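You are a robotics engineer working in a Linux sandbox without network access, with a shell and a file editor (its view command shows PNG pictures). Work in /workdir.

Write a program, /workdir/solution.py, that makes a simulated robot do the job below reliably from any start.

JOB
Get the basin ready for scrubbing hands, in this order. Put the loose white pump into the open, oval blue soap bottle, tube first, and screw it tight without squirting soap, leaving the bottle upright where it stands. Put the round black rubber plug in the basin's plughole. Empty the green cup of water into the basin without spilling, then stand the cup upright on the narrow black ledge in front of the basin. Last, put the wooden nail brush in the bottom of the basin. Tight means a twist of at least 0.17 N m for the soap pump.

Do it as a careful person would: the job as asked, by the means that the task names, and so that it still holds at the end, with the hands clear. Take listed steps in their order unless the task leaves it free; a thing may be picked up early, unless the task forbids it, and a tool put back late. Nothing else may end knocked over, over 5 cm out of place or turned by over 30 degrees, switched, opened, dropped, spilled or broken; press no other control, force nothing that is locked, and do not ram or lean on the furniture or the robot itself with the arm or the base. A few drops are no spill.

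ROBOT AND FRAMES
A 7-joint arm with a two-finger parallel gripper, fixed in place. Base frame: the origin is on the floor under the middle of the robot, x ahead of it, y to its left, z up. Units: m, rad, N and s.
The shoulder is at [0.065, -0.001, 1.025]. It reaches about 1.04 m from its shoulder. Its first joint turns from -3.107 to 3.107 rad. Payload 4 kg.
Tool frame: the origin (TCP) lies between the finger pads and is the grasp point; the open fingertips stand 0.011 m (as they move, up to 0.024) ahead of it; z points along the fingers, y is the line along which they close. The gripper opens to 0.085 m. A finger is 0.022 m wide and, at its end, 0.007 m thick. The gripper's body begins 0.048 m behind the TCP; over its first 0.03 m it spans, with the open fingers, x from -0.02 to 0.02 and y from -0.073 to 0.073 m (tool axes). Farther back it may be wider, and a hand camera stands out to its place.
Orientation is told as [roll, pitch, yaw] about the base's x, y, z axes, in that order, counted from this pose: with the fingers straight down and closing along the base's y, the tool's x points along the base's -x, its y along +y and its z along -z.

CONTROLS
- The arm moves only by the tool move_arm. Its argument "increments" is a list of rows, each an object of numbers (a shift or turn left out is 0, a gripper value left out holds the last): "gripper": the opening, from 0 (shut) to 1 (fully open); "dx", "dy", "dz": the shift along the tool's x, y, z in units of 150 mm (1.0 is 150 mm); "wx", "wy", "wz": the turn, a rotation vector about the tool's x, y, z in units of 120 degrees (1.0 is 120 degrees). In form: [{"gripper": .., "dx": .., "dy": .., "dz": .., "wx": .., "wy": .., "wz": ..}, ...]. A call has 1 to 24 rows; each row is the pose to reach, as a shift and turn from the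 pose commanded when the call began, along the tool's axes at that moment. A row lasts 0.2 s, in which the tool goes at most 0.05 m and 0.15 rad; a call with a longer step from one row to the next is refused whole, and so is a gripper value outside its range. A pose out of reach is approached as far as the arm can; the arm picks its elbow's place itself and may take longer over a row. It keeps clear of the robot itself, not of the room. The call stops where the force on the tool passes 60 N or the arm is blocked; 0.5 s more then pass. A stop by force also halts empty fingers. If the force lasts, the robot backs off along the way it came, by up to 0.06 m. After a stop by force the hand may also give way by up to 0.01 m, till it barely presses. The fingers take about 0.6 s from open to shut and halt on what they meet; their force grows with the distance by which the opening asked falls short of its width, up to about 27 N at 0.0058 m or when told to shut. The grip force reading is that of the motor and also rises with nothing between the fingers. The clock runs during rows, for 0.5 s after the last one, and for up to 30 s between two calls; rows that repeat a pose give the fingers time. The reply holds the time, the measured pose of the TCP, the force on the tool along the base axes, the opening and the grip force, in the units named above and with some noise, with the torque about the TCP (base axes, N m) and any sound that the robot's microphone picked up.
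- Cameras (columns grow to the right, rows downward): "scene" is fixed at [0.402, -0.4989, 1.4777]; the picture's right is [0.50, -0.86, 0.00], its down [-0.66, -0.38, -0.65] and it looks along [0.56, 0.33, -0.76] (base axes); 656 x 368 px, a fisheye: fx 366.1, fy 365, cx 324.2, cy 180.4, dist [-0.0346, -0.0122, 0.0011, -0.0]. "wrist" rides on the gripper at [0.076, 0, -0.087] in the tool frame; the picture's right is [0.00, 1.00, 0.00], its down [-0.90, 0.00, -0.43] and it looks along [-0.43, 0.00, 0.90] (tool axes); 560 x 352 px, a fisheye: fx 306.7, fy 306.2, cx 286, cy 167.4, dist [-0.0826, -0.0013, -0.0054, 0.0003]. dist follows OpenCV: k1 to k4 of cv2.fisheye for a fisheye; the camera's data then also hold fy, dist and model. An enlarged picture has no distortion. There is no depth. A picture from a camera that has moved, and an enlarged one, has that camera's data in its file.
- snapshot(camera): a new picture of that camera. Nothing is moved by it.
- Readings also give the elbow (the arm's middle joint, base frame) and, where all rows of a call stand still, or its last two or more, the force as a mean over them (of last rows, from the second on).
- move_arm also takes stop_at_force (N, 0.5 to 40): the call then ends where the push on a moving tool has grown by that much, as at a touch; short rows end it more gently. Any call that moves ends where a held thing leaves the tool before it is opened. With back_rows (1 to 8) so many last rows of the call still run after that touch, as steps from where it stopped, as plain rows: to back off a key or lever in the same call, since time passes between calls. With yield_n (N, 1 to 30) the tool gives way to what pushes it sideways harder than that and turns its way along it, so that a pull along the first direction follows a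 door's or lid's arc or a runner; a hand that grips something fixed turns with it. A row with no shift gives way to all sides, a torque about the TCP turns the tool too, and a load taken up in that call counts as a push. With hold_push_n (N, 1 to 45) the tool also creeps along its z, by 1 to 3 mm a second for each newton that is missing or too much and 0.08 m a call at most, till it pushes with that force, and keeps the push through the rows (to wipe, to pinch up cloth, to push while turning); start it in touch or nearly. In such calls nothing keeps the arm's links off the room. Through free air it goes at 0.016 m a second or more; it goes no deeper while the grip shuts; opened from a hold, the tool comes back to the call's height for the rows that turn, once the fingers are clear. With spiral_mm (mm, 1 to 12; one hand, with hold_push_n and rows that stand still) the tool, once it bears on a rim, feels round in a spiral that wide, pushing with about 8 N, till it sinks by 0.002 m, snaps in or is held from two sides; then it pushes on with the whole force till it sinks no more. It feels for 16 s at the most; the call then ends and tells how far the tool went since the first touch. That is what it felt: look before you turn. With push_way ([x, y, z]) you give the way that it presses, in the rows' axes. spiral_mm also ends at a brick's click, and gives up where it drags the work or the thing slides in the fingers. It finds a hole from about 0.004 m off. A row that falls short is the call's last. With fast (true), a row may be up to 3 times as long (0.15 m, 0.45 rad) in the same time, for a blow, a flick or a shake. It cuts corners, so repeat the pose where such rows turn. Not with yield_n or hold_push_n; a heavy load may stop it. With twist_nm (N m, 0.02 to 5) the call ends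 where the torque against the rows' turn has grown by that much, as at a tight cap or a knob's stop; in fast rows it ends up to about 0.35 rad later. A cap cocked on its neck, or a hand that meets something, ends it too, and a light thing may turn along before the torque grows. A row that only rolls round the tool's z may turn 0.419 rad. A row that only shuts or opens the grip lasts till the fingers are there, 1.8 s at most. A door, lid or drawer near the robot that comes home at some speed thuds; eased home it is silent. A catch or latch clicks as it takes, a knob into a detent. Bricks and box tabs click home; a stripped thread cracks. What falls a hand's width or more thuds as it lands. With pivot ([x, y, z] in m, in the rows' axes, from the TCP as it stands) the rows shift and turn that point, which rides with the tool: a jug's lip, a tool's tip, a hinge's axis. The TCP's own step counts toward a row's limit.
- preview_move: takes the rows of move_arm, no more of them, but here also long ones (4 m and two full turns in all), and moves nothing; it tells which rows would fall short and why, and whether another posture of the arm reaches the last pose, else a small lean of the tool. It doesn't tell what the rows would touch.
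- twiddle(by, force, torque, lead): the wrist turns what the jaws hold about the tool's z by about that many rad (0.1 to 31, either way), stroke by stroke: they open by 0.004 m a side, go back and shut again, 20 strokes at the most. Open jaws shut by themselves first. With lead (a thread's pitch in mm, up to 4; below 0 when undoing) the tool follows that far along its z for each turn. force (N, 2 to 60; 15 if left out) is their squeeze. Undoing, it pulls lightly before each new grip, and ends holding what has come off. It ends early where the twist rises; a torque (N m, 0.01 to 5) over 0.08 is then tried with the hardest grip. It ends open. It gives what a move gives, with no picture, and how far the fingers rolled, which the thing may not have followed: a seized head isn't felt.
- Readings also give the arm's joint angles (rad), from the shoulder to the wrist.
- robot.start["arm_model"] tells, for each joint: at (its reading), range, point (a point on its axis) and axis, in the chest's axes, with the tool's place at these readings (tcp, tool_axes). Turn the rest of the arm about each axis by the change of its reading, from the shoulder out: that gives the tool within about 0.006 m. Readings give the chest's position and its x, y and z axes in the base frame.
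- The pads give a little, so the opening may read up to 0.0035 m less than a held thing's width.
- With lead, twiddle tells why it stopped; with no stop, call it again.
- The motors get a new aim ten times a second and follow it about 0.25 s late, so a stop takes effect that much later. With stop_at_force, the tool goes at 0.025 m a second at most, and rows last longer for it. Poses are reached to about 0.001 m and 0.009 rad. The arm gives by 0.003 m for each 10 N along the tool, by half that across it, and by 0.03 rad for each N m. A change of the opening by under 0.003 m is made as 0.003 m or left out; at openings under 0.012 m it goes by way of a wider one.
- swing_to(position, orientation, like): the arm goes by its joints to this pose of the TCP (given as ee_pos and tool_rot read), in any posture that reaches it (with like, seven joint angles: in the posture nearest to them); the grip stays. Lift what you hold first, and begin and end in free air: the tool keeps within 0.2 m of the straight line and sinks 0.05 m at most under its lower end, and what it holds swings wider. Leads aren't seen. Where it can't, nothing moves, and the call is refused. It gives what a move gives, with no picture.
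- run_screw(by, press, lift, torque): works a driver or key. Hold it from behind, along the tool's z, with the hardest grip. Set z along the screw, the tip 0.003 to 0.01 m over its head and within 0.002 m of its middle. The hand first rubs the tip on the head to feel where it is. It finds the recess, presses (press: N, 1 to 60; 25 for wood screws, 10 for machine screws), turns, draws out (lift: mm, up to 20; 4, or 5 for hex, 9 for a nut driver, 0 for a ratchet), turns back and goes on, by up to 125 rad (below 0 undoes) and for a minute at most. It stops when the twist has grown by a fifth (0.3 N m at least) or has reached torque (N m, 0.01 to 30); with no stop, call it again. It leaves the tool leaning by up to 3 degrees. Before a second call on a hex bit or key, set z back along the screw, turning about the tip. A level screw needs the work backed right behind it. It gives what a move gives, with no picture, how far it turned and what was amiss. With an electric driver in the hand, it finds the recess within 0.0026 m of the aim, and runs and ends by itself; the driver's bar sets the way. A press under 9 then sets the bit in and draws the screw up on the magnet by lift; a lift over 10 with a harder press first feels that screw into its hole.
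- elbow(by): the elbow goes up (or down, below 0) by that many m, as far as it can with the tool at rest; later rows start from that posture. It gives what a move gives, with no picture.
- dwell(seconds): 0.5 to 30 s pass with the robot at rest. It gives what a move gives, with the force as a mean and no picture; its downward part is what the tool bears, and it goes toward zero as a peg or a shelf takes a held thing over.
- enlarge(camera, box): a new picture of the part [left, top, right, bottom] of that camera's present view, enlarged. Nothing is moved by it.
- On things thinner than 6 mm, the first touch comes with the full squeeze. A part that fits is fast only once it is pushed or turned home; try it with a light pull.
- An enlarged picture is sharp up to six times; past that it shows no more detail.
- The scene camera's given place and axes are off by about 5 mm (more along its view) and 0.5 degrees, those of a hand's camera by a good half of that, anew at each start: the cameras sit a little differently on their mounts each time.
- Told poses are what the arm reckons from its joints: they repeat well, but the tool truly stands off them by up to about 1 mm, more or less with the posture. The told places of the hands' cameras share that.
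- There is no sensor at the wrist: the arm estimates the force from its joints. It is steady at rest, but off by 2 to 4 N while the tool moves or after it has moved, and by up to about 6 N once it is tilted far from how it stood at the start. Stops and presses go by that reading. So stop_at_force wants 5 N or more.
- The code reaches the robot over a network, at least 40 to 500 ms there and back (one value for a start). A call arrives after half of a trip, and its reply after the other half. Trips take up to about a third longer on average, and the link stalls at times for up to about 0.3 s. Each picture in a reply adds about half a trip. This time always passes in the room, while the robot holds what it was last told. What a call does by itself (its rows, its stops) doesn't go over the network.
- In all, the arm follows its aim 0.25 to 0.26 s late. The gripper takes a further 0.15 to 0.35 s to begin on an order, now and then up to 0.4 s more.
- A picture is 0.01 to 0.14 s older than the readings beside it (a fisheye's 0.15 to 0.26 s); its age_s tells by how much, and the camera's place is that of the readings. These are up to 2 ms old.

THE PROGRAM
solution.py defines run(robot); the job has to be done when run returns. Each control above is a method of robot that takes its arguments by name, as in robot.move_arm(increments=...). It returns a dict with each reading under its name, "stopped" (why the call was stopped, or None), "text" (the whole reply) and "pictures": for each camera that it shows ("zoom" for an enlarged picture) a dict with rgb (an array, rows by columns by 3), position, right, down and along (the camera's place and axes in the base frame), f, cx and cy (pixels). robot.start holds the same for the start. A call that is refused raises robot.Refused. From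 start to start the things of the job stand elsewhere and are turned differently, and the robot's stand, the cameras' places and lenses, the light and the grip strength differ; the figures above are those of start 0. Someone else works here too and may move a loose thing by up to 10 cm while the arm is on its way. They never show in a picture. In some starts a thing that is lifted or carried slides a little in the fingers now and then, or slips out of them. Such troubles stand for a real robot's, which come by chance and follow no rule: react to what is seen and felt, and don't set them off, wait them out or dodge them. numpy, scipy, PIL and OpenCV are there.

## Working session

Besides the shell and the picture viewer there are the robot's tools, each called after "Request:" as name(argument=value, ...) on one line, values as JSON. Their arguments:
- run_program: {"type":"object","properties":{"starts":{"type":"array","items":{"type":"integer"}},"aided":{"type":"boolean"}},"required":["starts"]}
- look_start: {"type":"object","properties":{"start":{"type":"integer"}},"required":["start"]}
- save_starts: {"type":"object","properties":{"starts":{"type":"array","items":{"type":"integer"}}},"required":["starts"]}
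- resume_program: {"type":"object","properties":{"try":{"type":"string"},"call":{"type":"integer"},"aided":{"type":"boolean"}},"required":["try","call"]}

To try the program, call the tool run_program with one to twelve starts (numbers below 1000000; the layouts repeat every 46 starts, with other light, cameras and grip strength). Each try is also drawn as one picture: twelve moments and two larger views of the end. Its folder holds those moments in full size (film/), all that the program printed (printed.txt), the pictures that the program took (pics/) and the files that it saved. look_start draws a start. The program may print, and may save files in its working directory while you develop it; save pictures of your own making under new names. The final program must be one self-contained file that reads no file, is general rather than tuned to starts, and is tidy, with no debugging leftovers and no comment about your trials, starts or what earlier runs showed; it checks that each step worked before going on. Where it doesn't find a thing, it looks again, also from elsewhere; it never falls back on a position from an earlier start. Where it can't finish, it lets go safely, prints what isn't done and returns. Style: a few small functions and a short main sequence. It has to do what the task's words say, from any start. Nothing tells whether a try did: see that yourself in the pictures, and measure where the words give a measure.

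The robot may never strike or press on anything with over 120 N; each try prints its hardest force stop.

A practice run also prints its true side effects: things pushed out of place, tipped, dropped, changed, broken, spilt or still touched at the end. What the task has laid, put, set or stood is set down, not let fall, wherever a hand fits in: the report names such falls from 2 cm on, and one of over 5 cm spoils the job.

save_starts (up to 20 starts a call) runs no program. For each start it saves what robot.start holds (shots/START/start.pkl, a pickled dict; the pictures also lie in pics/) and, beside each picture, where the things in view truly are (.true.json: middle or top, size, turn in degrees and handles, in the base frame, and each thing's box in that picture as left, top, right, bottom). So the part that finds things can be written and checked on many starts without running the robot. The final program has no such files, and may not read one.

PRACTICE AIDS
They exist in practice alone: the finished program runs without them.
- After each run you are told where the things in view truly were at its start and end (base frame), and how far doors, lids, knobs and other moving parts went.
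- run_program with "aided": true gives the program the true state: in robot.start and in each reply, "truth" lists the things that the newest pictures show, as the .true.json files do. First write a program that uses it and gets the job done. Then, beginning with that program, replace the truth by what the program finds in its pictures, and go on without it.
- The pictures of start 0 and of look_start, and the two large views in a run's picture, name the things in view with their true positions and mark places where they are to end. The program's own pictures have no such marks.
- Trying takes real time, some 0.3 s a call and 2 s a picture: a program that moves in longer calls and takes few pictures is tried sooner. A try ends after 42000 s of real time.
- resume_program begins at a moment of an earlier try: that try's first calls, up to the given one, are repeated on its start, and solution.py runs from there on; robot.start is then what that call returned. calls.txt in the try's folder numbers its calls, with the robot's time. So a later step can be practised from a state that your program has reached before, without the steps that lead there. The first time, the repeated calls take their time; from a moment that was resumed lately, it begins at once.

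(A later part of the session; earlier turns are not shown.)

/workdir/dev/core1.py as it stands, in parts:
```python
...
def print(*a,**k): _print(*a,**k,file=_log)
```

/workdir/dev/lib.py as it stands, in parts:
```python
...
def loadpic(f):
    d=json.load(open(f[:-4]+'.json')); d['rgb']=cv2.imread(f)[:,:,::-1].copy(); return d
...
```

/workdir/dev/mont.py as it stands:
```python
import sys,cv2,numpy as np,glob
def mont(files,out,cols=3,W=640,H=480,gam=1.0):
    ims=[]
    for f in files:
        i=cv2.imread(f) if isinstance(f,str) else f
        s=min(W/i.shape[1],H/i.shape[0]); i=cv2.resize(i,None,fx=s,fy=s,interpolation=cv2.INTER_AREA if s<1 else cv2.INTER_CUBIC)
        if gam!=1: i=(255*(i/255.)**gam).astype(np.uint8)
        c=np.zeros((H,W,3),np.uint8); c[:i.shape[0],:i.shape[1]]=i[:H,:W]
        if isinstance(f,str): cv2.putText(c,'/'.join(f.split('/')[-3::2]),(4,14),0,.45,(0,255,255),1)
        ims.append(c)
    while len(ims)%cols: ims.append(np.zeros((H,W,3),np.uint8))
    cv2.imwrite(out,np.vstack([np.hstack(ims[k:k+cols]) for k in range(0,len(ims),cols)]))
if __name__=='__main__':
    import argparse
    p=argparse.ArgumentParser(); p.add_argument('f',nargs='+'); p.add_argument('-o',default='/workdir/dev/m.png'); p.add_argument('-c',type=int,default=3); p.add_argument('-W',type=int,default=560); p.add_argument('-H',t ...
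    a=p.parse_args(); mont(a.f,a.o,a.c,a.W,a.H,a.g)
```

```bash
cd /workdir/dev && cat p1_arm.py p2_plan.py
```

```text
"""Get a basin ready: screw the pump into the soap bottle, plug the basin, empty the cup, put the brush in.

Poses are 4 x 4 matrices in the basin's frame: the origin is on the floor under the basin's middle,
x runs to the right along the basin, y towards the wall with the tap, z up.
"""
from collections import namedtuple
from contextlib import suppress
from itertools import product

import cv2
import numpy as np
from scipy.spatial.transform import Rotation, Slerp

X, Y, Z = np.eye(3)
DEG = np.pi / 180
FINGERS_DOWN = np.diag([-1., 1., -1., 1.])
OPEN = .085


class Trouble(Exception):
    """A step did not come out as it should."""


def require(condition, complaint):
    if not condition:
        raise Trouble(complaint)


# ---------------------------------------------------------------- geometry

def shift(x=0., y=0., z=0.):
    pose = np.eye(4)
    pose[:3, 3] = x, y, z
    return pose


def turn(axis, angle):
    pose = np.eye(4)
    pose[:3, :3] = cv2.Rodrigues(np.asarray(axis, float) * angle)[0]
    return pose


def frame(x, y, z, origin):
    return np.vstack([np.column_stack([x, y, z, origin]), [0, 0, 0, 1]])


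def place(pose):
    return pose[..., :3, 3]


def carry(pose, points):
    """Points given in the frame of a pose, as seen from outside it."""
    return points @ np.swapaxes(pose[..., :3, :3], -1, -2) + place(pose)[..., None, :]


def yaw_of(pose):
    return np.arctan2(pose[1, 0], pose[0, 0])


def gap(a, b):
    return np.linalg.norm(place(a) - place(b), axis=-1)


def angle_between(a, b):
    return Rotation.from_matrix(a[:3, :3].T @ b[:3, :3]).magnitude()


def at_least(pose, x=-np.inf, z=-np.inf):
    return shift(max(0, x - pose[0, 3]), 0, max(0, z - pose[2, 3])) @ pose


def wrap(angle, period=2 * np.pi):
    return (angle + period / 2) % period - period / 2


def headings(step):
    return np.arange(0, 360, step) * DEG


def pointing(heading, tilt, lean=0.):
    """The tool tilted from straight down towards a heading, camera on top, and leant sideways."""
    return turn(Z, heading) @ turn(X, lean) @ turn(Y, np.pi - tilt) @ turn(Z, np.pi)


def resample(poses, step=.04, spin=.13, count=None):
    """Evenly spaced poses along a path, without its first."""
    poses = np.array(poses)
    turns = Rotation.from_matrix(poses[:, :3, :3])
    effort = np.maximum(gap(poses[1:], poses[:-1]) / step, (turns[1:] * turns[:-1].inv()).magnitude() / spin)
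    marks = np.r_[0, np.cumsum(effort + 1e-6)]
    stops = np.linspace(0, marks[-1], (count or int(marks[-1]) + 1) + 1)[1:]
    path = np.tile(np.eye(4), (len(stops), 1, 1))
    path[:, :3, :3] = Slerp(marks, turns)(stops).as_matrix()
    path[:, :3, 3] = np.transpose([np.interp(stops, marks, axis) for axis in place(poses).T])
    return path


# ---------------------------------------------------------------- the arm

class Arm:
    """The robot's controls, readings and kinematics in a frame of one's choice."""

    UPPER_ARM, FOREARM, HAND = .42, .314, .31

    def __init__(self, robot):
        self.robot, self.reply = robot, robot.start
        self.base, self.mount = np.eye(4), np.eye(4)
        self.set_frame(np.eye(4))

    def set_frame(self, origin):
        """Go on in the frame that has this pose in the present one."""
        start, model = self.robot.start, self.robot.start['arm_model']
        self.base, self.missed = np.linalg.inv(origin) @ self.base, []
        chest = self.base @ frame(*start['chest axes'], start['chest position'])
        self.zero, self.limits = np.array(model['at']), np.array(model['range'])
        self.pivots = carry(chest, np.array(model['point']))
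        self.shafts = np.array(model['axis']) @ chest[:3, :3].T
        self.shafts /= np.linalg.norm(self.shafts, axis=1, keepdims=True)
        self.tool = chest @ frame(*model['tool_axes'], model['tcp'])
        self.read(self.reply)

    def read(self, reply):
        self.reply, self.joints, self.width = reply, np.array(reply['joint angles']), reply['gripper_width']
        roll, pitch, yaw = reply['tool_rot']
        self.pose = self.base @ shift(*reply['ee_pos']) @ turn(Z, yaw) @ turn(Y, pitch) @ turn(X, roll) @ FINGERS_DOWN
        self.force = self.base[:3, :3] @ reply['wrist_force']
        return reply['stopped']

    def forward(self, joints):
        """Tool poses, joint places and joint axes for rows of joint angles."""
        link = np.tile(np.eye(4), (len(joints), 1, 1))
        pivots, shafts = np.zeros((2, len(joints), 7, 3))
        for i in range(7):
            pivots[:, i], shafts[:, i] = link[:, :3] @ np.r_[self.pivots[i], 1], link[:, :3, :3] @ self.shafts[i]
            bend = Rotation.from_rotvec(np.outer(joints[:, i] - self.zero[i], self.shafts[i])).as_matrix()
            link[:, :3, :3] = link[:, :3, :3] @ bend
            link[:, :3, 3] = pivots[:, i] - link[:, :3, :3] @ self.pivots[i]
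        return link @ self.tool, pivots, shafts

    def postures(self, poses):
        """Joint angles with the elbow up, and how much reach there is to spare, for rows of tool poses."""
        wrist = (place(poses) - self.HAND * poses[:, :3, 2] - self.pivots[1]) @ self.base[:3, :3]
        upper, fore, far = self.UPPER_ARM, self.FOREARM, np.linalg.norm(wrist, axis=1)
        span = np.clip(far, .15, upper + fore - .001)
        joints = np.zeros((len(poses), 7))
        joints[:, 0] = np.arctan2(wrist[:, 1], wrist[:, 0])
        joints[:, 3] = np.arccos((span ** 2 - upper ** 2 - fore ** 2) / (2 * upper * fore))
        joints[:, 1] = np.arccos(wrist[:, 2] / far) - np.arcsin(fore * np.sin(joints[:, 3]) / span)
        rest = np.swapaxes(self.forward(joints)[0], 1, 2)[:, :3, :3] @ poses[:, :3, :3]
        joints[:, 4] = np.arctan2(rest[:, 1, 2], -rest[:, 0, 2])
        joints[:, 5] = np.arccos(np.clip(rest[:, 2, 2], -1, 1))
        joints[:, 6] = np.arctan2(rest[:, 2, 1], rest[:, 2, 0])
        return joints, upper + fore - far

    def follow(self, paths, joints):
        """The joint angles along paths, from given ones on: the arm makes each step by the least turn of its joints."""
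        track = []
        for poses in np.swapaxes(paths, 0, 1):
            for share in (.4, .7, 1):
                tool, pivots, shafts = self.forward(joints)
                askew = Rotation.from_matrix(poses[:, :3, :3] @ np.swapaxes(tool[:, :3, :3], 1, 2)).as_rotvec()
                miss = share * np.c_[place(poses) - place(tool), askew][..., None]
                effect = np.concatenate([np.cross(shafts, place(tool)[:, None] - pivots), shafts], axis=2)
                step = effect @ np.linalg.solve(np.swapaxes(effect, 1, 2) @ effect + 1e-4 * np.eye(6), miss)
                joints = joints + step[..., 0]
            track.append(joints)
        return np.stack(track, axis=1)

    def send(self, poses, **options):
        """One call with a row for each pose; tells why it stopped, if it did."""
        rows = []
        for step in np.linalg.inv(self.pose) @ poses:
            values = np.r_[place(step) / .15, Rotation.from_matrix(step[:3, :3]).as_rotvec() / (120 * DEG)]
            rows.append(dict(zip(('dx', 'dy', 'dz', 'wx', 'wy', 'wz'), values.tolist())))
        return self.read(self.robot.move_arm(increments=rows, **options))

    def move(self, *poses, step=.04, spin=.13, **options):
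        """Go through poses, till something stops the arm."""
        path = resample([self.pose, *poses], step, spin)
        for part in np.array_split(path, -(-len(path) // 22)):
            stopped = self.send(part, **options)
            if stopped:
                return stopped
        return None

    def reach(self, pose, within=.001, **pace):
        """Go to a pose in free air and correct what it was missed by."""
        for _ in range(4):
            stopped = self.move(pose, **pace)
            if stopped or gap(self.pose, pose) < within:
                break
        require(not stopped, 'the arm was stopped on its way')
        if gap(self.pose, pose) > .005:
            self.missed.append(pose)
            raise Trouble('the arm cannot get to its place')

    def swing(self, pose, joints, halvings=3):
        """Go to a pose by the joints; a swing that is refused is split, and a short one made in a straight line."""
        goal = np.linalg.inv(self.base) @ pose
        angles = Rotation.from_matrix((goal @ FINGERS_DOWN)[:3, :3]).as_euler('xyz').tolist()
        try:
            reply = self.robot.swing_to(position=place(goal).tolist(), orientation=angles, like=joints.tolist())
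            require(not self.read(reply), 'the arm was stopped on its way')
        except self.robot.Refused:
            if halvings:
                halfway = (self.joints + joints) / 2
                self.swing(self.forward(halfway[None])[0][0], halfway, halvings - 1)
                self.swing(pose, joints, halvings - 1)
            else:
                self.reach(pose, within=.005)

    def press(self, force, rows=6, way=(0, 0, 0)):
        """Push straight down, standing still or going a way; a force of 1 N takes an earlier push off again."""
        poses = [shift(*part) @ self.pose for part in np.linspace(0, way, rows + 1)[1:]]
        return self.send(poses, hold_push_n=force, push_way=(-self.pose[2, :3]).tolist())

    def grip(self, width):
        self.read(self.robot.move_arm(increments=[{'gripper': float(min(1, width / OPEN))}]))
        return self.width


# ---------------------------------------------------------------- keeping clear

TOP, RIM, BASIN_FLOOR = .744, .873, .776
BASIN_HALF = np.array([.237, .175])
FURNITURE = [  # opposite corners of boxes
    ((-.9, -2, 0), (-.275, 1, 3)),  # wall on the left
    ((-1, .225, 0), (.56, .9, 3)),  # wall behind the basin
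    ((-.025, .075, .99), (.03, .23, 1.12)),  # tap
    ((-.28, .14, 1.22), (.56, .23, 2)),  # towel
    ((-.28, -.33, 1.16), (-.2, -.05, 1.37)),  # towel ring
    ((.585, -.27, 0), (1.5, .3, .91)),  # things at the back of the counter
    ((.66, -.56, 0), (1.5, .3, 1))]  # things farther along the counter
ROBOT = [  # upright cylinders in the base frame: middle, radius, half height
    ((.065, 0, .525), .07, .56),  # the arm's pedestal
    ((-.055, .155, .75), .025, .75),  # mast
    ((-.02, .15, 1.52), .05, .05)]  # head
BULK = {  # half length, half width, corner radius, height
    'bottle': (.041, .029, .028, .1), 'pump': (.076, .015, .01, .03), 'plug': (.024, .024, .024, .038),
    'cup': (.037, .037, .037, .1), 'brush': (.048, .018, .008, .034), 'neck': (.013, .013, .013, .122),
    'spout': (.036, .016, .012, .16)}


def box_distance(points, half, radius=0.):
    """Signed distance to a centred box whose upright edges are rounded."""
    beyond = np.abs(points) - half
    x, y, up = beyond[..., 0] + radius, beyond[..., 1] + radius, beyond[..., 2]
    side = np.hypot(np.maximum(x, 0), np.maximum(y, 0)) + np.minimum(np.maximum(x, y), 0) - radius
    return np.hypot(np.maximum(side, 0), np.maximum(up, 0)) + np.minimum(np.maximum(side, up), 0)


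def basin_distance(points):
    """Roughly the signed distance to the basin's shell."""
    flat, z = np.abs(points[..., :2]) / BASIN_HALF + 1e-9, points[..., 2]
    size = (flat ** 4).sum(-1) ** .25
    outside = (size - 1) / np.linalg.norm((flat / size[..., None]) ** 3 / BASIN_HALF, axis=-1)
    outer = outside + np.interp(z, [TOP, .775, .81, RIM], [.04, .02, .008, 0])
    inner = -outside - np.interp(z, [BASIN_FLOOR, .79, .82, RIM], [.09, .05, .025, .012])
    return np.hypot(np.maximum(np.maximum(outer, inner), 0), np.maximum(z - RIM, 0)) + np.minimum(
        np.maximum(np.maximum(outer, inner), z - RIM), 0)


def fingertip(width):
    """How far the fingertips stand ahead of the TCP."""
    return .024 - .013 * (width / OPEN) ** 2.5


def hand_balls(width):
    """The hand as balls: x, y, z in the tool's frame, and radius."""
    pad, tip = width / 2, fingertip(width)
    finger = [(.008, pad + .0035, tip - .003, .004), (.008, pad + .0035, tip - .022, .004),
              (.006, pad + .014, tip - .05, .013), (.006, pad * .6 + .032, -.055, .014),
              (.006, pad * .2 + .05, -.078, .014)]
    body = [(0, .02, -.068, .021), (.08, .008, -.102, .023), (.055, .025, -.154, .024)]
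    return np.array([(x * a, y * b, z, r) for x, y, z, r in finger for a in (-1, 1) for b in (-1, 1)]
                    + [(x, y * b, z, r) for x, y, z, r in body for b in (-1, 1)] + [(-.04, 0, -.103, .022)]
                    + [(0, 0, z, .044) for z in (-.11, -.15, -.19, -.23, -.27, -.31)])


def load_balls(name, hold):
    """A held thing as balls in the tool's frame."""
    length, width, _, height = BULK[name]
    radius = min(width, height / 2)
    centres = np.array([(x, 0, z) for x in np.linspace(radius - length, length - radius, 7)
                        for z in (radius, height - radius)])
    return np.c_[carry(hold, centres), np.full(len(centres), radius)]


class Cell:
    """The arm, where things are known to be, and what is in the hand."""

    def __init__(self, robot):
        self.arm = Arm(robot)
        self.things, self.bottle_yaws = {}, []
        self.load, self.source = np.zeros((0, 4)), None

    def clearance(self, points, ignore=()):
        distances = [basin_distance(points)]
        for low, high in np.array(FURNITURE):
            distances.append(box_distance(points - (low + high) / 2, (high - low) / 2))
        for middle, radius, height in [] if 'robot' in ignore else ROBOT:
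            local = points - place(self.arm.base @ shift(*middle))
            distances.append(box_distance(local, (radius, radius, height), radius))
        for name, pose in self.things.items():
            if name in BULK and name not in ignore:
                length, width, radius, height = BULK[name]
                local = (points - place(pose)) @ pose[:3, :3] - Z * height / 2
                distances.append(box_distance(local, (length, width, height / 2), radius))
        return np.min(distances, axis=0)

    def room(self, poses, joints, width=None, load=None, ignore=()):
        """How far hand, load and forearm are from everything else, for rows of poses."""
        arm = self.arm
        balls = np.vstack([hand_balls(arm.width if width is None else width), self.load if load is None else load])
        hand, radii, body = carry(poses, balls[:, :3]), balls[:, 3], balls[:, 2] < -.05
        pivots = arm.forward(joints)[1]
        return np.min([(self.clearance(hand, ignore) - radii).min(1),
                       (hand[..., 2] - radii - TOP)[:, body].min(1),
                       self.clearance(np.linspace(pivots[:, 3], pivots[:, 5], 5), ignore).min(0) - .06], axis=0)

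    def rate(self, paths, from_here=False, **how):
        """A mark for each path: 1 with room to spare everywhere, below 0 where it collides or can't be reached."""
        arm, paths = self.arm, np.array(paths)
        poses = paths.reshape(-1, 4, 4)
        upright, spare = arm.postures(poses)
        starts = np.tile(arm.joints, (len(paths), 1)) if from_here else upright[::paths.shape[1]]
        joints = arm.follow(paths, starts).reshape(-1, 7)
        room = self.room(poses, joints, **how)
        slack = np.minimum(joints - arm.limits[:, 0], arm.limits[:, 1] - joints).min(1)
        unlike = [gap(poses, pose) * 5 + np.linalg.norm(poses - pose, axis=(1, 2)) / 2 for pose in arm.missed]
        marks = np.min([room / .025, slack / .35, (joints[:, 5] - .05) / .5, spare / .03, *unlike], axis=0)
        return marks.reshape(len(paths), -1).min(1).clip(max=1)

    def choose(self, paths, costs=0, **how):
        """The best of some paths, with an eye to their costs."""
        marks = self.rate(paths, **how)
        best = np.argmax(np.where(marks > .3, 9 + marks - costs, marks))
        require(marks[best] > .05, 'there is no clear way')
        return paths[best]

    def effort(self, poses):
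        """How far the joints have to turn to get to each pose."""
        return np.abs(self.arm.postures(np.array(poses))[0] - self.arm.joints).max(1)

    def detour(self, goal, posture):
        """The best places to begin and end a swing to a goal: high enough up and far enough from the wall."""
        arm, routes = self.arm, []
        ends, starts = (arm.pose, goal), np.array([arm.joints, posture])
        rolls = np.maximum(np.abs(starts[:, 6:]), arm.limits[6, 1] - .2)
        for left, height in product((-1, -.08, .02), (0, .97, 1.04, 1.11)):
            paths = np.array([resample([end, at_least(end, left, height)], count=4) for end in ends])
            legs = arm.follow(paths, starts)
            legs[..., 6] = np.clip(legs[..., 6], -rolls, rolls)
            joints = np.vstack([legs[0], np.linspace(*legs[:, -1], 24), legs[1]])
            room = self.room(arm.forward(joints)[0], joints)
            risk = (np.minimum(room - .04, 0) ** 2).sum() * 100 + gap(paths[:, 0], paths[:, -1]).sum() / 8
            within = (np.abs(joints) < arm.limits[:, 1]).all() and arm.postures(paths[:, -1])[1].min() > 0
            risk += 10 * np.maximum(.3 - legs[..., 5], 0).max()  # a straight wrist makes the elbow swing out
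            routes.append((risk + 9 * (not within), np.vstack([arm.joints, joints[6:26]]), legs[:, -1]))
        _, swing, stops = min(routes, key=lambda route: route[0])
        room = self.room(arm.forward(swing)[0], swing, ignore=['robot'])  # the robot keeps clear of itself
        if room.min() < min(room[0], 0):
            arm.missed.append(goal)
            raise Trouble('there is no clear way')
        return (*arm.forward(stops)[0], stops[1])

    def travel(self, goal):
        """Go to a pose and end with the elbow up: straight if that is clear, else by way of the joints."""
        arm, straight = self.arm, resample([self.arm.pose, goal], count=16)[None]
        posture = arm.postures(goal[None])[0][0]
        if np.abs(arm.follow(straight, arm.joints[None])[0, -1] - posture).max() > .3 or self.rate(straight, True) < .6:
            begin, end, joints = self.detour(goal, posture)
            if gap(begin, arm.pose) > .005:
                arm.reach(begin, within=.005)
            arm.swing(end, joints)
        if gap(arm.pose, goal) > .005 or angle_between(arm.pose, goal) > .03:
            arm.reach(goal, within=.005)
        elbow, planned = arm.forward(np.array([arm.joints, posture]))[1][:, 3]
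        if np.linalg.norm(elbow - planned) > .025:
            arm.swing(goal, posture)
```

```bash
cd /workdir/dev && cat p3_cam.py; cat b.sh fin.sh; cat shim.py
```

```text
# ---------------------------------------------------------------- seeing

def oval(length, width, power=2.):
    round_ = np.exp(1j * np.linspace(0, 2 * np.pi, 96, endpoint=False))
    points = np.c_[round_.real, round_.imag]
    return np.sign(points) * np.abs(points) ** (2 / power) * [length, width]


def turned(*profile):
    """The outline of a thing that is round about x, from pairs of x and radius in mm."""
    side = np.array(profile) / 1000
    return np.vstack([side, side[::-1] * [1, -1]])


def rings(*radii):
    return [oval(radius, radius) for radius in radii]


Part = namedtuple('Part', 'outlines height tint')  # flat outlines, their height over the thing's foot, their colour
WHITE, DARK, ANY = (1.3, 1.3, 1.3, 0), (-1, -1, -1, 300), (0, 0, 0, 0)
BLUE, GREEN, WOOD = (-5, 0, 5, 0), (-7, 10, -3, -50), (8, 0, -8, 0)
COUNTER = np.array([(-.275, -.305), (.265, -.305), (.265, -.557), (.7, -.557), (.7, -.1), (.25, -.1), (.17, -.145),
                    (-.275, -.14)])
BASIN = Part([oval(.236, .174, 4)], RIM - TOP, WHITE)
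SHAPES = {  # the turn in degrees after which a thing looks the same, and its parts
    'washstand': (360, BASIN, Part([COUNTER], 0, DARK)),
    'basin': (180, BASIN),
    'plughole': (0, Part(rings(.0357, .0205), .003, ANY)),
    'bottle': (180, Part([oval(.042, .03)], .037, BLUE), Part([oval(.042, .028)], .037, BLUE)),
    'neck': (0, Part(rings(.0115, .0099), .122, ANY)),
    'pump': (360, Part([turned((-77, 10), (-69, 10), (-69, 6.3), (-59.5, 6.3), (-59.5, 3.8), (-50, 3.8), (-50, 7.5),
                               (-44, 7.5), (-44, 14.2), (-26, 14.2), (-26, 5.7), (-7, 5.7), (-1, 3), (7, 2.8),
                               (7, 2.1), (50, 2.1))], .0145, WHITE)),
    'spout': (360, Part([turned((-9.5, 7), (-8.5, 9.3), (-6.5, 10.3), (7, 10.7), (36.3, 3.7))], .158, WHITE)),
    'tube': (180, Part([turned((-10, 2.1), (10, 2.1))], 0, WHITE)),
    'plug': (0, Part(rings(.0232), .012, ANY)),
    'ring': (180, Part([oval(.0095, .0015, 4)], .034, WHITE)),
    'cup': (0, Part(rings(.037), .1, GREEN)),
    'brush': (180, Part([oval(.047, .018, 7)], .03, WOOD))}


def extent(part):
    return np.linalg.norm(np.vstack(part.outlines), axis=1).max()


def lattice(plane, reach, step):
    """Points on a pose's x-y plane, so many steps to either side along x and y."""
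    x, y = np.meshgrid(*(np.arange(-count, count + 1) * step for count in reach))
    return carry(plane, np.stack([x, y, 0 * x], -1))


def blur(image, sigma):
    return cv2.GaussianBlur(image, (0, 0), sigma)


def edges(image):
    """The direction of edges as the cosine and sine of twice its angle; near 1 in size on a clear edge."""
    down, right = np.gradient(blur(np.atleast_3d(image), .8).reshape(*image.shape[:2], -1), axis=(0, 1))
    field = ((right + 1j * down) ** 2).mean(-1)
    field /= np.sqrt(np.abs(field) * blur(np.abs(field), 2)) + .5
    return [field.real, field.imag]


def stencil(part, yaw, step):
    """A part's edges, and its inside less its surroundings, as filters for a picture with that step."""
    half = int(extent(part) / step) + 6
    body = np.zeros((8 * half + 4,) * 2, np.uint8)
    corners = [(outline @ turn(Z, yaw)[:2, :2].T / step + half) * 4 + 1.5 for outline in part.outlines]
    cv2.fillPoly(body, [np.round(points * 16).astype(np.int32) for points in corners], 255, shift=4)
    body = cv2.resize(body, None, fx=.25, fy=.25, interpolation=cv2.INTER_AREA).astype(np.float32) / 255
    down, right = np.gradient(body)
    border = (right + 1j * down) ** 2
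    border /= np.abs(border).sum()
    around = cv2.dilate(body, np.ones((9, 9))) - body
    return border.real, border.imag, body / body.sum() - around / around.sum()


def project(lens, pose, points):
    """Where a camera at a pose sees points."""
    seen = (points - place(pose)) @ pose[:3, :3]
    off = np.linalg.norm(seen[..., :2], axis=-1, keepdims=True) + 1e-12
    angle = np.minimum(np.arctan2(off, seen[..., 2:]), 1.3)
    fisheye = lens.get('model') == 'fisheye'
    radius = angle * np.polyval([*lens['dist'][::-1], 1], angle ** 2) if fisheye else np.tan(angle)
    return seen[..., :2] / off * radius * [lens['f'], lens.get('fy', lens['f'])] + [lens['cx'], lens['cy']]


class Picture:
    """A picture of the wrist camera, and where it was taken from."""

    def __init__(self, arm, data):
        self.data, self.rgb = data, data['rgb'].astype(np.float32)
        self.pose = arm.base @ frame(data['right'], data['down'], data['along'], data['position']) @ arm.mount
        self.free = np.ones(self.rgb.shape[:2], np.float32)
        balls = hand_balls(arm.width)[:20]
        for share in np.linspace(0, 1, 8):
            for ball in balls[:-4] * share + balls[4:] * (1 - share):
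                centre = carry(arm.pose, ball[None, :3])[0]
                radius = data['f'] * (ball[3] + .002) / np.linalg.norm(centre - place(self.pose))
                cv2.circle(self.free, project(data, self.pose, centre).astype(int).tolist(), int(radius), 0, -1)

    def lay_out(self, plane, reach, step):
        """The picture as it lies on a pose's x-y plane: its colours, and what of it is in view."""
        pixels = project(self.data, self.pose, lattice(plane, reach, step)).astype(np.float32)
        coarser = step * self.data['f'] / gap(plane, self.pose)
        rgb = cv2.remap(blur(self.rgb, coarser / 2.5), pixels, None, cv2.INTER_LINEAR, borderMode=cv2.BORDER_REPLICATE)
        return rgb, cv2.remap(self.free, pixels, None, cv2.INTER_NEAREST)


def tint(rgb, colour):
    return np.clip((rgb @ np.float32(colour[:3]) + colour[3]) / (rgb.sum(-1) + 150), 0, 1)


def match(picture, part, guess, reach, yaws, step):
    """How well a part fits (1 at best), for each yaw and each place within reach of a guess."""
    margin = int(extent(part) / step) + 7
    rgb, free = picture.lay_out(guess @ shift(z=part.height), reach + margin, step)
    layers = [layer * free for layer in (*edges(rgb), tint(rgb, part.tint))]
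    marks = [sum(cv2.filter2D(layer, -1, kernel) for layer, kernel in zip(layers, stencil(part, yaw, step)))
             for yaw in yaws]
    return np.array(marks)[:, margin:-margin, margin:-margin] / (1 + any(part.tint))


def find(picture, name, guess, reach, sweep=180, finest=.0004, allowed=None):
    """Search for a thing round a guess, from coarse to fine; gives how well it fits and its pose."""
    symmetry, *parts = SHAPES[name]
    step, spin = extent(parts[0]) / 24, 6 * DEG
    reach, turns = np.ceil(np.broadcast_to(reach, 2) / step), min(sweep, symmetry // 2) // 6
    while True:
        yaws = np.arange(-turns, turns + 1) * spin
        marks = np.mean([match(picture, part, guess, reach, yaws, step) for part in parts], axis=0)
        points = lattice(guess, reach, step)
        if allowed:
            marks -= ~allowed(points[..., 0], points[..., 1], yaw_of(guess) + yaws[:, None, None])
        best = np.unravel_index(marks.argmax(), marks.shape)
        guess = shift(*points[best[1:]] - place(guess)) @ guess @ turn(Z, yaws[best[0]])
        if step < 1.4 * max(finest, gap(guess @ shift(z=parts[0].height), picture.pose) / picture.data['f']):
            return marks[best], guess
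        step, spin, reach, turns = step / 2, spin / 2, np.minimum(2 * reach, 4), min(turns, 3)


# ---------------------------------------------------------------- looking

CAMERA = shift(.076, 0, -.087) @ turn(Z, 90 * DEG) @ turn(X, -25.5 * DEG)
ON_COUNTER = shift(z=TOP)
SURVEYS = [(.17, -.3, 90), (.4, -.33, 150), (-.14, -.24, 100), (.3, -.25, 30)]  # x, y, heading
SURE = {'bottle': .33, 'pump': .45, 'plug': .37, 'cup': .35, 'brush': .36,  # the least fit that counts as seen
        'plughole': .3, 'neck': .6, 'spout': .45, 'ring': .42}
SURE_FROM_AFAR = {**SURE, 'plug': .88, 'brush': .45}


def snap(arm):
    return Picture(arm, arm.robot.snapshot(camera='wrist')['pictures']['wrist'])


def zoom(arm, point, radius):
    """An enlarged picture of what lies within a radius of a point."""
    lens, camera = arm.robot.start['pictures']['wrist'], arm.pose @ CAMERA
    size = np.array(lens['rgb'].shape[1::-1])
    middle = np.clip(project(lens, camera, point), 20, size - 20)
    half = lens['f'] * np.arctan2(radius, np.linalg.norm(point - place(camera)))
    box = np.r_[np.maximum(middle - half, 0), np.minimum(middle + half, size)]
    return Picture(arm, arm.robot.enlarge(camera='wrist', box=box.astype(int).tolist())['pictures']['zoom'])


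def go_over(cell, point, distance, heading=None, radius=0., tilt=0, opening=OPEN):
    """Bring the camera over a point, as straight as the room allows and with the basin out of the way."""
    options = np.array(list(product((0, .06), headings(15), np.array([0, -15, 15, -30, 30]) * DEG)))
    cameras = np.array([shift(*point) @ pointing(way, tilt * DEG + slant) @ shift(z=-distance - more)
                        for more, way, slant in options]) @ turn(Z, 90 * DEG)
    views, shares = cameras @ np.linalg.inv(CAMERA), np.linspace(.1, 1, 12)[:, None]
    sights = point + shares[..., None] * (place(cameras) - point)
    hidden = (basin_distance(sights) < radius * (1 - shares)).any(0)
    turning = cell.effort(views) / 5 if heading is None else np.abs(wrap(options[:, 1] - heading)) / 2
    costs = turning + 2 * hidden + np.abs(options) @ [8, 0, 3]
    cell.travel(cell.choose(views[:, None], costs, width=OPEN, load=hand_balls(0))[0])  # fingers open or shut
    cell.arm.grip(opening)


def look_at(cell, name, guess, heading=None):
    """Look for a thing from above a guess; gives its pose, or None, and the picture."""
    size = extent(SHAPES[name][1])
    point = place(guess) + Z * BULK.get(name, [0])[-1]
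    go_over(cell, point, .21, heading, size)
    picture = zoom(cell.arm, point, size + .03)
    mark, pose = find(picture, name, shift(*place(guess)), .03, finest=.0002)
    return (pose if mark > SURE[name] else None), picture


def on_counter(x, y, _):
    return (x > -.27) & (x < .57) & (y > np.where(x > .25, -.56, -.32)) & (y < np.where(x > .2, -.06, -.13))


def in_basin(x, y, _):
    return (np.abs(x) < .17) & (np.abs(y) < .12)


def survey(cell, names, first=0):
    """Note roughly where things are, looking from one place after another and at last into the basin."""
    for x, y, heading in [*np.roll(SURVEYS, -first, axis=0), (0, -.04, 90)]:
        go_over(cell, np.array([x, y, TOP]), .45, heading * DEG, tilt=-10, opening=0)
        picture = snap(cell.arm)
        middle, allowed, sure = ((shift(.15, -.31, TOP), on_counter, SURE_FROM_AFAR) if y < -.2 else
                                 (shift(z=BASIN_FLOOR + .002), in_basin, SURE))
        fits = {name: find(picture, name, middle, (.42, .25), finest=.002, allowed=allowed) for name in names}
        seen = {name: pose for name, (mark, pose) in fits.items() if mark > sure[name]}
        cell.things.update(seen)
        names = [name for name in names if name not in seen]
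        if not names:
            break


def toppled(picture, brush):
    """The brush's pose unless it stands on its bristles: on its side (bristles towards -y) less wood shows,
    on its back the wood is speckled."""
    rgb, _ = picture.lay_out(brush @ shift(z=.032), (60, 90), .0005)
    wood, light = tint(rgb, WOOD).mean(1), rgb.sum(-1)
    first, last = np.flatnonzero(wood >= (wood.max() + wood.min()) / 2)[[0, -1]]
    if last - first > 60:
        speckle = np.abs(blur(light, .8) - blur(light, 2.5)) / (blur(light, 2.5) + 30)
        return brush if np.percentile(speckle[70:111], 80) > .04 else None
    grain = np.abs(np.diff(light)).mean(1)
    flipped = grain[last:last + 20].sum() > grain[first - 20:first].sum()
    return brush @ shift(y=((first + last) / 2 - 90) * .0005) @ turn(Z, np.pi * flipped) @ shift(y=-.007)


def orient(picture, name, pose):
    """Turn a thing's pose by a telling detail: the plug's ring, the bristles of a toppled brush."""
    if name == 'plug':
        return find(picture, 'ring', pose, 0)[1]
    on_side = toppled(picture, pose) if name == 'brush' else None
    return pose if on_side is None else on_side


def locate(cell, name, detail=None):
    """Note exactly where a thing is, by itself or by a detail, searching if need be; gives the picture of it."""
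    for first in range(3):
        for _ in range(2 if name in cell.things else 0):
            guess = cell.things[name]
            pose, picture = look_at(cell, detail or name, guess)
            if pose is None:
                break
            cell.things[name] = orient(picture, name, pose)
            if gap(cell.things[name], guess) < .012:
                return picture
        survey(cell, [name], first)
    raise Trouble(f'the {detail or name} is nowhere to be seen')


def before_robot(x, y, yaw):
    """Whether a basin at that place in the base frame would have the robot in front of it."""
    return np.hypot(x + .65 * np.sin(yaw), y - .65 * np.cos(yaw)) < .35


def raise_elbow(cell):
    """Bring an arm that leans sideways upright, with the hand about where it is but away from the wall."""
    arm = cell.arm
    if abs(arm.joints[2]) > .5:
        arm.read(arm.robot.elbow(by=.15))
        poses = np.array([at_least(arm.pose, x) @ turn(Z, roll) for x in (-.05, .1) for roll in headings(20)])
        cell.travel(cell.choose(poses[:, None], costs=np.abs(arm.postures(poses)[0][:, 6] - arm.joints[6]) / 5)[0])


def find_washstand(cell):
    """Set the frame roughly, and find the plughole."""
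    arm = cell.arm
    for camera in ('wrist', 'scene', 'wrist', 'wrist'):
        arm.set_frame(arm.base)
        picture = Picture(arm, arm.robot.snapshot(camera=camera)['pictures'][camera])
        mark, pose = find(picture, 'washstand', ON_COUNTER, 1, finest=.004, allowed=before_robot)
        if mark > .15:
            arm.set_frame(shift(z=-TOP) @ pose)
            raise_elbow(cell)
            hole, _ = look_at(cell, 'plughole', shift(z=BASIN_FLOOR - .004))
            if hole is not None:
                return hole
        elif camera == 'scene':
            inwards = shift(*(arm.pivots[1] - place(arm.pose))[:2] / 5)
            arm.move(inwards @ arm.pose @ turn(Z, 60 * DEG), stop_at_force=12)
    raise Trouble('the basin is nowhere to be seen')


def calibrate(cell, hole):
    """Correct the camera's place by the plughole's size and by how it seems to move as the hand goes round it."""
    terms, seen = [], []
    for heading in (0, 90, 180):
        pose, picture = look_at(cell, 'plughole', hole, heading * DEG)
        require(pose is not None, 'the plughole is not seen clearly')
        fits = [find(picture, 'plughole', shift(z=rise / 1000) @ pose, .003, finest=.0002) for rise in range(-11, 12)]
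        seen.extend(place(max(fits, key=lambda fit: fit[0])[1]) - place(hole))
        terms.extend(np.c_[X, Y, -picture.pose[:3, :3]])
    x, y, *error = np.linalg.lstsq(terms, seen, rcond=None)[0]
    cell.arm.mount = cell.arm.mount @ shift(*error)
    return shift(x, y) @ hole


def get_bearings(cell):
    hole = calibrate(cell, find_washstand(cell))
    go_over(cell, np.array([0, -.05, RIM]), .36, 90 * DEG, tilt=10)
    mark, basin = find(snap(cell.arm), 'basin', ON_COUNTER, .06, sweep=12, finest=.001)
    require(mark > .35, 'the basin is not seen clearly')
    origin = shift(z=-TOP) @ basin
    cell.arm.set_frame(origin)
    cell.things['plughole'] = np.linalg.inv(origin) @ hole
#!/bin/bash
cd /workdir/dev; cat p1_arm.py p2_plan.py p3_cam.py p4_task.py shim.py "$@" > ../solution.py; python3 -m pyflakes ../solution.py 2>/dev/null | head
#!/bin/bash
cd /workdir/dev; cat p1_arm.py p2_plan.py p3_cam.py p4_task.py | grep -vE '^\s*(zz|zz_slide|zz_neck|log)\(' > ../solution.py
cd ..; python3 -c "import solution"; wc -l solution.py; awk 'length>120{print FILENAME": "FNR": "length": "$0}' solution.py; rm -rf __pycache__


# ---- dev shim
import traceback,sys,pickle,time
np.set_printoptions(precision=4,suppress=True,linewidth=250)
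_log=open('log.txt','w',buffering=1)
def log(*a): print(*a,file=_log)
TRUE={}; CELL=[]; KEEP=[]; FINDS=[]
NAMES={'blue soap bottle':'bottle','soap pump':'pump','rubber basin plug':'plug','plastic cup':'cup','nail brush':'brush','plughole':'plughole','white basin':'basin','soap pump head':'head'}
def note(r):
    tr=r.get('truth') or []
    if isinstance(tr,dict): tr=tr.get('things',[])
    for t in tr:
        if t['name'] in NAMES: TRUE[NAMES[t['name']]]=dict(t,t=r.get('t'))
    return r
def stack(skip=()):
    f=sys._getframe(2); names=[]
    while f and f.f_code.co_name not in('run','attempt') and len(names)<6: names.append(f.f_code.co_name); f=f.f_back
    return '<'.join(n for n in names if n not in('send','move','<genexpr>','<listcomp>'))[:26]
_read=Arm.read
SKIP=('t','ee_pos','tool_rot','wrist_force','moment','gripper_width','gripper_force','joint angles','elbow','chest position','chest axes',"joints allow a turn about the tool's z of",'mean force','truth','stops so far')
def read(self,r):
    out=_read(self,r)
    extra=[l[:130] for l in r.get('text','').split('\n') if l.split(':')[0] not in SKIP and l]
    log('m',stack(),r['t'],place(self.pose),'q',self.joints.round(1),'F',self.force.round(0),'w',self.width,r['gripper_force'],extra or '')
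    return out
Arm.read=read
def true_pose(cell,name):
    t=TRUE[{'spout':'pump','neck':'bottle','ring':'plug','back':'brush','washstand':'basin'}.get(name,name)]; P=cell.arm.base@shift(*t.get('centre',t.get('top')))@turn(Z,t.get('yaw',0)*DEG)
    if name=='spout': P=P@turn(Z,-90*DEG)
    if name=='pump':
        h=place(cell.arm.base@shift(*TRUE['head']['centre']))-place(P); a=yaw_of(P)+np.pi/2
        if np.cos(a)*h[0]+np.sin(a)*h[1]>0: a+=np.pi
        P=shift(*place(P))@turn(Z,a)@shift(-.0125)
    return P,t
_find=find
def find(picture,name,guess,reach,*a,**k):
    t0=time.time(); m,P=_find(picture,name,guess,reach,*a,**k); e=''
    try:
        T,t=true_pose(CELL[0],name); sym=SHAPES[name][0]*DEG
        e='err %s %.0f  z %.3f tilt %s @%s'%(((place(P)-place(T))[:2]*1000).round(1),wrap(yaw_of(P)-yaw_of(T),sym)/DEG if sym else 0,T[2,3],t.get('tilt'),t['t'])
    except KeyError: T=None
    if 'calibrate' not in stack() or 'look_at' in stack():
        if not FINDS or FINDS[-1]['id']!=id(picture) or not np.allclose(FINDS[-1]['pose'],picture.pose):
            FINDS.append(dict(id=id(picture),data=dict(picture.data,rgb=cv2.imencode('.jpg',picture.data['rgb'],[1,97,cv2.IMWRITE_JPEG_SAMPLING_FACTOR,cv2.IMWRITE_JPEG_SAMPLING_FACTOR_444])[1]),pose=picture.pose,free=cv2.imencode('.png',picture.free.astype(np.uint8))[1],finds=[],where=stack()))
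        FINDS[-1]['finds'].append(dict(name=name,guess=guess,reach=reach,mark=m,found=P,true=T))
    if 'calibrate' not in stack() or 'look_at' in stack(): log('  f',stack(),name,'%.2f'%m,place(P)[:2],'%.0f'%(yaw_of(P)/DEG),'off %.1f'%(gap(P,guess)*1000),e,'%.1fs'%(time.time()-t0))
    return m,P
def zz(cell,name,hold):
    arm=cell.arm; P=arm.pose@hold; note(arm.robot.snapshot(camera='wrist')); rec=dict(name=name,hold=hold,tool=arm.pose,width=arm.width,base=arm.base,mount=arm.mount,true=dict(TRUE),things=dict(cell.things))
    rec['wrist']=LAST['pictures']['wrist']
    KEEP.append(rec); t=TRUE.get(name)
    if t:
        c=P@{'pump':shift(.0125,0,.0145),'plug':shift(z=.019),'cup':shift(z=.05),'brush':shift(z=.017)}[name]
        d=(place(arm.base@shift(*t['centre']))-place(c))*1000; ax=c[:3,0] if name=='pump' else c[:3,2]
        log('  H',name,'in tool',(d@arm.pose[:3,:3]).round(1),'world',d.round(1),'tilt',t.get('tilt'),'expected %.0f'%np.degrees(np.arccos(min(1,abs(ax[2])))),'@',t['t'],LAST.get('t'))
def zz_slide(before,now,lying):
    KEEP.append(dict(name='slide',pics=[dict(data=p.data,pose=p.pose) for p in before+now],lying=lying,true=dict(TRUE)))
def zz_neck(picture,front):
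    KEEP.append(dict(name='neck',data=picture.data,pose=picture.pose,front=front,true=dict(TRUE)))
    t=tint(picture.lay_out(front,(30,8),.0005)[0],BLUE).mean(0)
    log('  N',(t[::4]*10).astype(int),'%.2f'%t[28:33].mean(),'true z',TRUE.get('pump',{}).get('centre'),TRUE.get('pump',{}).get('tilt'))
LAST={}
class Spy:
    def __init__(s,r): s.r=r; s.start=r.start; s.Refused=r.Refused
    def __getattr__(s,k):
        def call(**kw):
            try: r=getattr(s.r,k)(**kw)
            except s.Refused as e:
                log('!! refused',k,str(e)[:400],{a:np.round(b,3) for a,b in kw.items() if a!='increments'}); raise
            if k in('snapshot','enlarge'): note(r); LAST.clear(); LAST.update(r)
            return r
        return call
_init=Cell.__init__
def init(self,robot): _init(self,robot); CELL[:]=[self]
Cell.__init__=init
_require=require
def require(c,why):
    if not c: log('!!',why,stack())
    _require(c,why)
_attempt=attempt
def attempt(cell,step,loose):
    log('=====',step.__name__,place(cell.arm.mount)*1000); return _attempt(cell,step,loose)
_run=run
def run(robot):
    note(robot.start)
    try: _run(Spy(robot))
    except Exception as e: log('FAILED',traceback.format_exc()); print('FAILED',repr(e))
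    pickle.dump(KEEP,open('keep.pkl','wb')); pickle.dump(FINDS,open('finds.pkl','wb'))
```

```bash
cd /workdir/dev && cat lib.py mkres.py mk.sh; cat ../runs/079_start1025/printed.txt; ls ../runs/079_start1025/pics | tail -60
```

```text
import json,glob,re,pickle,sys,cv2,numpy as np,types
src=''.join(open(f'/workdir/dev/{p}.py').read() for p in('p1_arm','p2_plan','p3_cam','p4_task'))
exec(compile(src,'sol','exec'))
from mont import mont
np.set_printoptions(precision=4,suppress=True,linewidth=200)
def loadpic(f):
    d=json.load(open(f[:-4]+'.json')); d['rgb']=cv2.imread(f)[:,:,::-1].copy(); return d
def mkpic(d,base,mount,width=.085):
    cam=base@frame(d['right'],d['down'],d['along'],d['position'])
    arm=types.SimpleNamespace(base=base,mount=mount,width=width,pose=cam@np.linalg.inv(CAMERA))
    return Picture(arm,d)
def show(rgb): return np.ascontiguousarray(np.clip(rgb,0,255).astype(np.uint8)[:,:,::-1])
def finds(pat):
    for f in sorted(glob.glob(f'/workdir/runs/{pat}/finds.pkl')):
        for r in pickle.load(open(f,'rb')):
            r['run']=f.split('/')[-2]; yield r
def pic(r):
    p=Picture.__new__(Picture); p.data=dict(r['data'],rgb=cv2.imdecode(r['data']['rgb'],1)); p.rgb=p.data['rgb'].astype(np.float32); p.pose=r['pose']; p.free=cv2.imdecode(r['free'],0).astype(np.float32); return p
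# mkres.py run_dir name first_step : state as kept when `name` was first gripped
import pickle,sys,base64,zlib,numpy as np
d,name,step=sys.argv[1:4]
k=[r for r in pickle.load(open(f'/workdir/runs/{d}/keep.pkl','rb')) if r['name']==name][0]
s=pickle.load(open('/workdir/shots/%d/start.pkl'%(int(d.split('start')[1])%46),'rb'))
lens={a:b for a,b in k['wrist'].items() if a in('f','fy','cx','cy','dist','model')}
st=dict(base=k['base'].tolist(),mount=k['mount'].tolist(),things={n:p.tolist() for n,p in k['things'].items()},model=s['arm_model'],lens=lens)
open('xr.py','w').write(f'''
array=np.array; ST={st!r}
STEPS=STEPS[{step}:]
_spy=Spy.__init__
def spy(s,r):
    _spy(s,r); s.start=dict(r.start,arm_model=ST['model'],pictures=dict(wrist=dict(ST['lens'],rgb=np.zeros((352,560,3)))))
Spy.__init__=spy
def init(self,robot):
    _init(self,robot); CELL[:]=[self]; self.arm.set_frame(np.linalg.inv(ST['base'])); self.arm.mount=np.array(ST['mount']); self.things.update({{n:np.array(p) for n,p in ST['things'].items()}})
Cell.__init__=init
''')
#!/bin/bash
cd /workdir/dev; export OMP_NUM_THREADS=1
python3 mock.py $1 'range(23)' "$2" > m0.txt 2>&1 & python3 mock.py $1 'range(23,46)' "$2" > m1.txt 2>&1; wait; cut -c1-230 m0.txt m1.txt
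put_plug: the plug does not sit straight in the plughole
put_plug: the plug does not go into the plughole
put_plug: the plug does not go into the plughole
put_plug: the plug does not go into the plughole
Not done: plug the basin; empty the cup and stand it on the ledge; put the brush in the basin
215_wrist.json
215_wrist.png
217_wrist.json
217_wrist.png
232_zoom.json
232_zoom.png
239_wrist.json
239_wrist.png
242_wrist.json
242_wrist.png
246_wrist.json
246_wrist.png
249_wrist.json
249_wrist.png
252_wrist.json
252_wrist.png
255_zoom.json
255_zoom.png
261_wrist.json
261_wrist.png
263_wrist.json
263_wrist.png
265_wrist.json
265_wrist.png
323_wrist.json
323_wrist.png
327_wrist.json
327_wrist.png
330_wrist.json
330_wrist.png
333_wrist.json
333_wrist.png
336_wrist.json
336_wrist.png
340_zoom.json
340_zoom.png
346_wrist.json
346_wrist.png
348_wrist.json
348_wrist.png
350_wrist.json
350_wrist.png
410_wrist.json
410_wrist.png
413_wrist.json
413_wrist.png
416_wrist.json
416_wrist.png
419_wrist.json
419_wrist.png
423_wrist.json
423_wrist.png
426_zoom.json
426_zoom.png
432_wrist.json
432_wrist.png
434_wrist.json
434_wrist.png
436_wrist.json
436_wrist.png
```

```bash
cd /workdir/dev && sed -n 205,275p ../runs/079_start1025/calls.txt | cut -c1-200; python3 - <<'E'
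import cv2,numpy as np
ims=[cv2.resize(cv2.imread(f'/workdir/runs/079_start1025/pics/{n}_zoom.png'),(440,440)) for n in (232,255,340)]
cv2.imwrite('/workdir/dev/o.png',np.hstack(ims))
E
```

```text
205 413.6 s snapshot
206 421.0 s swing_to
207 422.0 s move_arm
208 422.2 s snapshot
209 426.2 s swing_to
210 427.2 s move_arm
211 427.6 s snapshot
212 431.2 s swing_to
213 432.2 s move_arm
214 432.4 s snapshot
215 435.3 s move_arm
216 437.0 s move_arm
217 437.3 s enlarge
218 439.5 s move_arm
219 450.2 s swing_to
220 451.9 s move_arm
221 453.7 s move_arm
222 453.9 s snapshot
223 457.3 s move_arm
224 457.5 s snapshot
225 459.6 s move_arm
226 459.9 s snapshot
227 462.0 s move_arm
228 463.6 s move_arm
229 466.3 s move_arm
230 467.7 s move_arm
231 469.2 s move_arm
232 470.7 s move_arm
233 472.8 s move_arm
234 473.7 s move_arm
235 475.6 s move_arm
236 476.6 s move_arm
237 478.6 s move_arm
238 479.5 s move_arm
239 481.4 s move_arm
240 482.3 s move_arm
241 484.3 s move_arm
242 485.4 s move_arm
243 487.6 s move_arm
244 488.6 s move_arm
245 489.5 s move_arm
246 490.5 s move_arm
247 492.4 s move_arm
248 493.3 s move_arm
249 495.3 s move_arm
250 496.4 s move_arm
251 498.5 s move_arm
252 499.6 s move_arm
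253 501.4 s move_arm
254 502.4 s move_arm
255 503.4 s move_arm
256 505.4 s move_arm
257 506.3 s move_arm
258 507.3 s move_arm
259 509.1 s move_arm
260 510.1 s move_arm
261 512.0 s move_arm
262 512.9 s move_arm
263 513.9 s move_arm
264 516.3 s move_arm
265 517.2 s move_arm
266 518.2 s move_arm
267 520.0 s move_arm
268 520.9 s move_arm
269 522.9 s move_arm
270 524.2 s move_arm
271 525.2 s move_arm
272 527.3 s move_arm
273 528.7 s move_arm
274 534.3 s move_arm
275 536.2 s move_arm
```

View /workdir/dev/o.png

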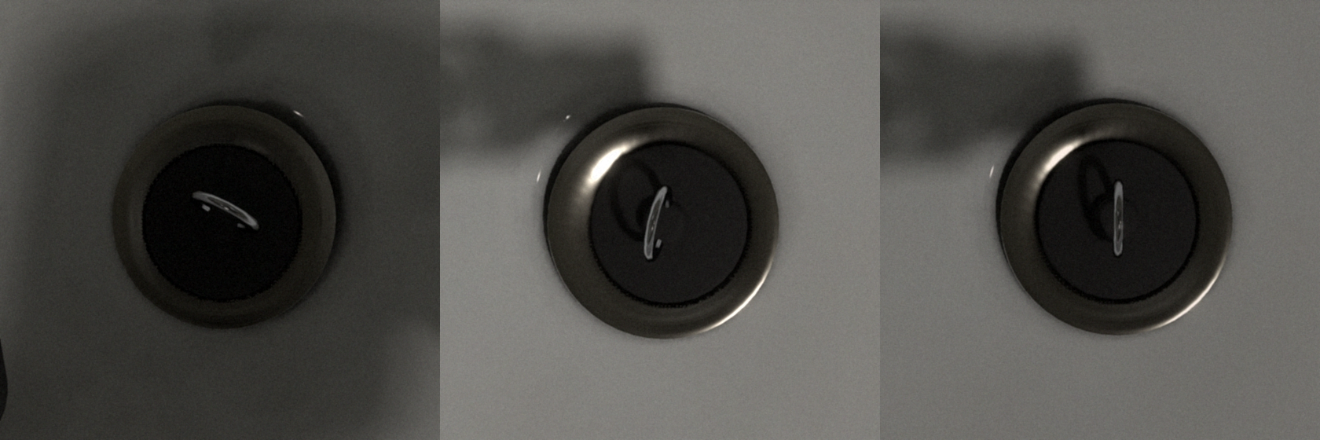

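```bash
cd /workdir/dev && python3 - <<'E'
from lib import *
for n in (232,255,340,426):
    d=loadpic(f'/workdir/runs/079_start1025/pics/{n}_zoom.png'); print(n,{k:np.round(v,4) for k,v in d.items() if k in('position','along','f','cx','cy')},d['rgb'].shape)
E
ls ../runs/079_start1025; cat ../runs/079_start1025/*.txt | grep -v ' s ' | head -40; grep -h -A3 'ring' ../runs/07[5-8]*/log.txt ../runs/080*/log.txt | grep 'put_plug.* ring' | cut -c1-150
```

```text
232 {'position': array([0.419 , 0.5161, 0.9819]), 'along': array([-0.0023, -0.0017, -1.    ]), 'f': np.float64(844.7), 'cx': np.float64(281.4), 'cy': np.float64(284.6)} (560, 560, 3)
255 {'position': array([0.4222, 0.5155, 1.0272]), 'along': array([ 0.0008, -0.0016, -1.    ]), 'f': np.float64(1068.7), 'cx': np.float64(283.8), 'cy': np.float64(277.3)} (560, 560, 3)
340 {'position': array([0.418 , 0.5188, 1.0267]), 'along': array([ 0.0021, -0.0035, -1.    ]), 'f': np.float64(1068.7), 'cx': np.float64(283.8), 'cy': np.float64(281.3)} (560, 560, 3)
426 {'position': array([0.4183, 0.5174, 1.027 ]), 'along': array([-0.0013, -0.0017, -1.    ]), 'f': np.float64(1068.7), 'cx': np.float64(283.5), 'cy': np.float64(285.3)} (560, 560, 3)
calls.txt
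film
film.png
pics
printed.txt
solution.py
put_plug: the plug does not sit straight in the plughole
put_plug: the plug does not go into the plughole
put_plug: the plug does not go into the plughole
put_plug: the plug does not go into the plughole
Not done: plug the basin; empty the cup and stand it on the ledge; put the brush in the basin
  f put_plug ring 0.59 [ 0.0048 -0.0071] -33 off 0.3 err [-0.2  0.2] 1  z 0.791 tilt 1 @None 0.1s
  f put_plug ring 0.63 [ 0.004  -0.0047] -33 off 0.6 err [0.1 0. ] 1  z 0.791 tilt 1 @None 0.1s
  f put_plug ring 0.58 [ 0.001  -0.0052] -31 off 0.5 err [ 1.1 -0.5] 0  z 0.791 tilt 1 @None 0.1s
  f put_plug ring 0.68 [ 0.003  -0.0061] -45 off 0.1 err [0.5 0.8] 0  z 0.791 tilt 1 @None 0.1s
  f put_plug ring 0.71 [ 0.0014 -0.0063] -57 off 0.5 err [1.4 0.2] 1  z 0.791 tilt 1 @None 0.1s
  f put_plug ring 0.60 [ 0.0024 -0.0055] -33 off 0.4 err [0.4 0.2] 1  z 0.791 tilt 1 @None 0.1s
  f put_plug ring 0.56 [ 0.0022 -0.0049] -34 off 0.8 err [-1.  -2.1] 1  z 0.791 tilt 0 @None 0.1s
  f put_plug ring 0.62 [ 0.0008 -0.0076] 30 off 0.2 err [0.4 0.2] -1  z 0.791 tilt 1 @None 0.1s
  f put_plug ring 0.52 [ 0.0046 -0.0061] -30 off 0.6 err [-0.8 -1.2] 0  z 0.791 tilt 3 @None 0.1s
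  f put_plug ring 0.62 [ 0.0023 -0.0047] -45 off 0.4 err [ 0.1 -0.6] -1  z 0.791 tilt 0 @None 0.1s
  f put_plug ring 0.62 [ 0.0038 -0.0052] -36 off 0.4 err [ 0.6 -0.2] -1  z 0.791 tilt 2 @None 0.1s
  f put_plug ring 0.65 [ 0.0046 -0.0055] -36 off 0.2 err [-0.2 -1.1] -1  z 0.791 tilt 1 @None 0.1s
  f put_plug ring 0.70 [ 0.0027 -0.0071] -45 off 0.1 err [ 0.3 -0.5] 0  z 0.791 tilt 1 @None 0.1s
  f put_plug ring 0.72 [ 0.002  -0.0064] -19 off 0.5 err [-0.8 -1.1] -1  z 0.791 tilt 3 @None 0.1s
  f put_plug ring 0.70 [ 0.0027 -0.005 ] 45 off 0.3 err [-0.9 -0.2] -1  z 0.791 tilt 1 @None 0.1s
  f put_plug ring 0.68 [ 0.0022 -0.0061] -45 off 0.6 err [1.4 0.3] 0  z 0.791 tilt 4 @None 0.1s
```

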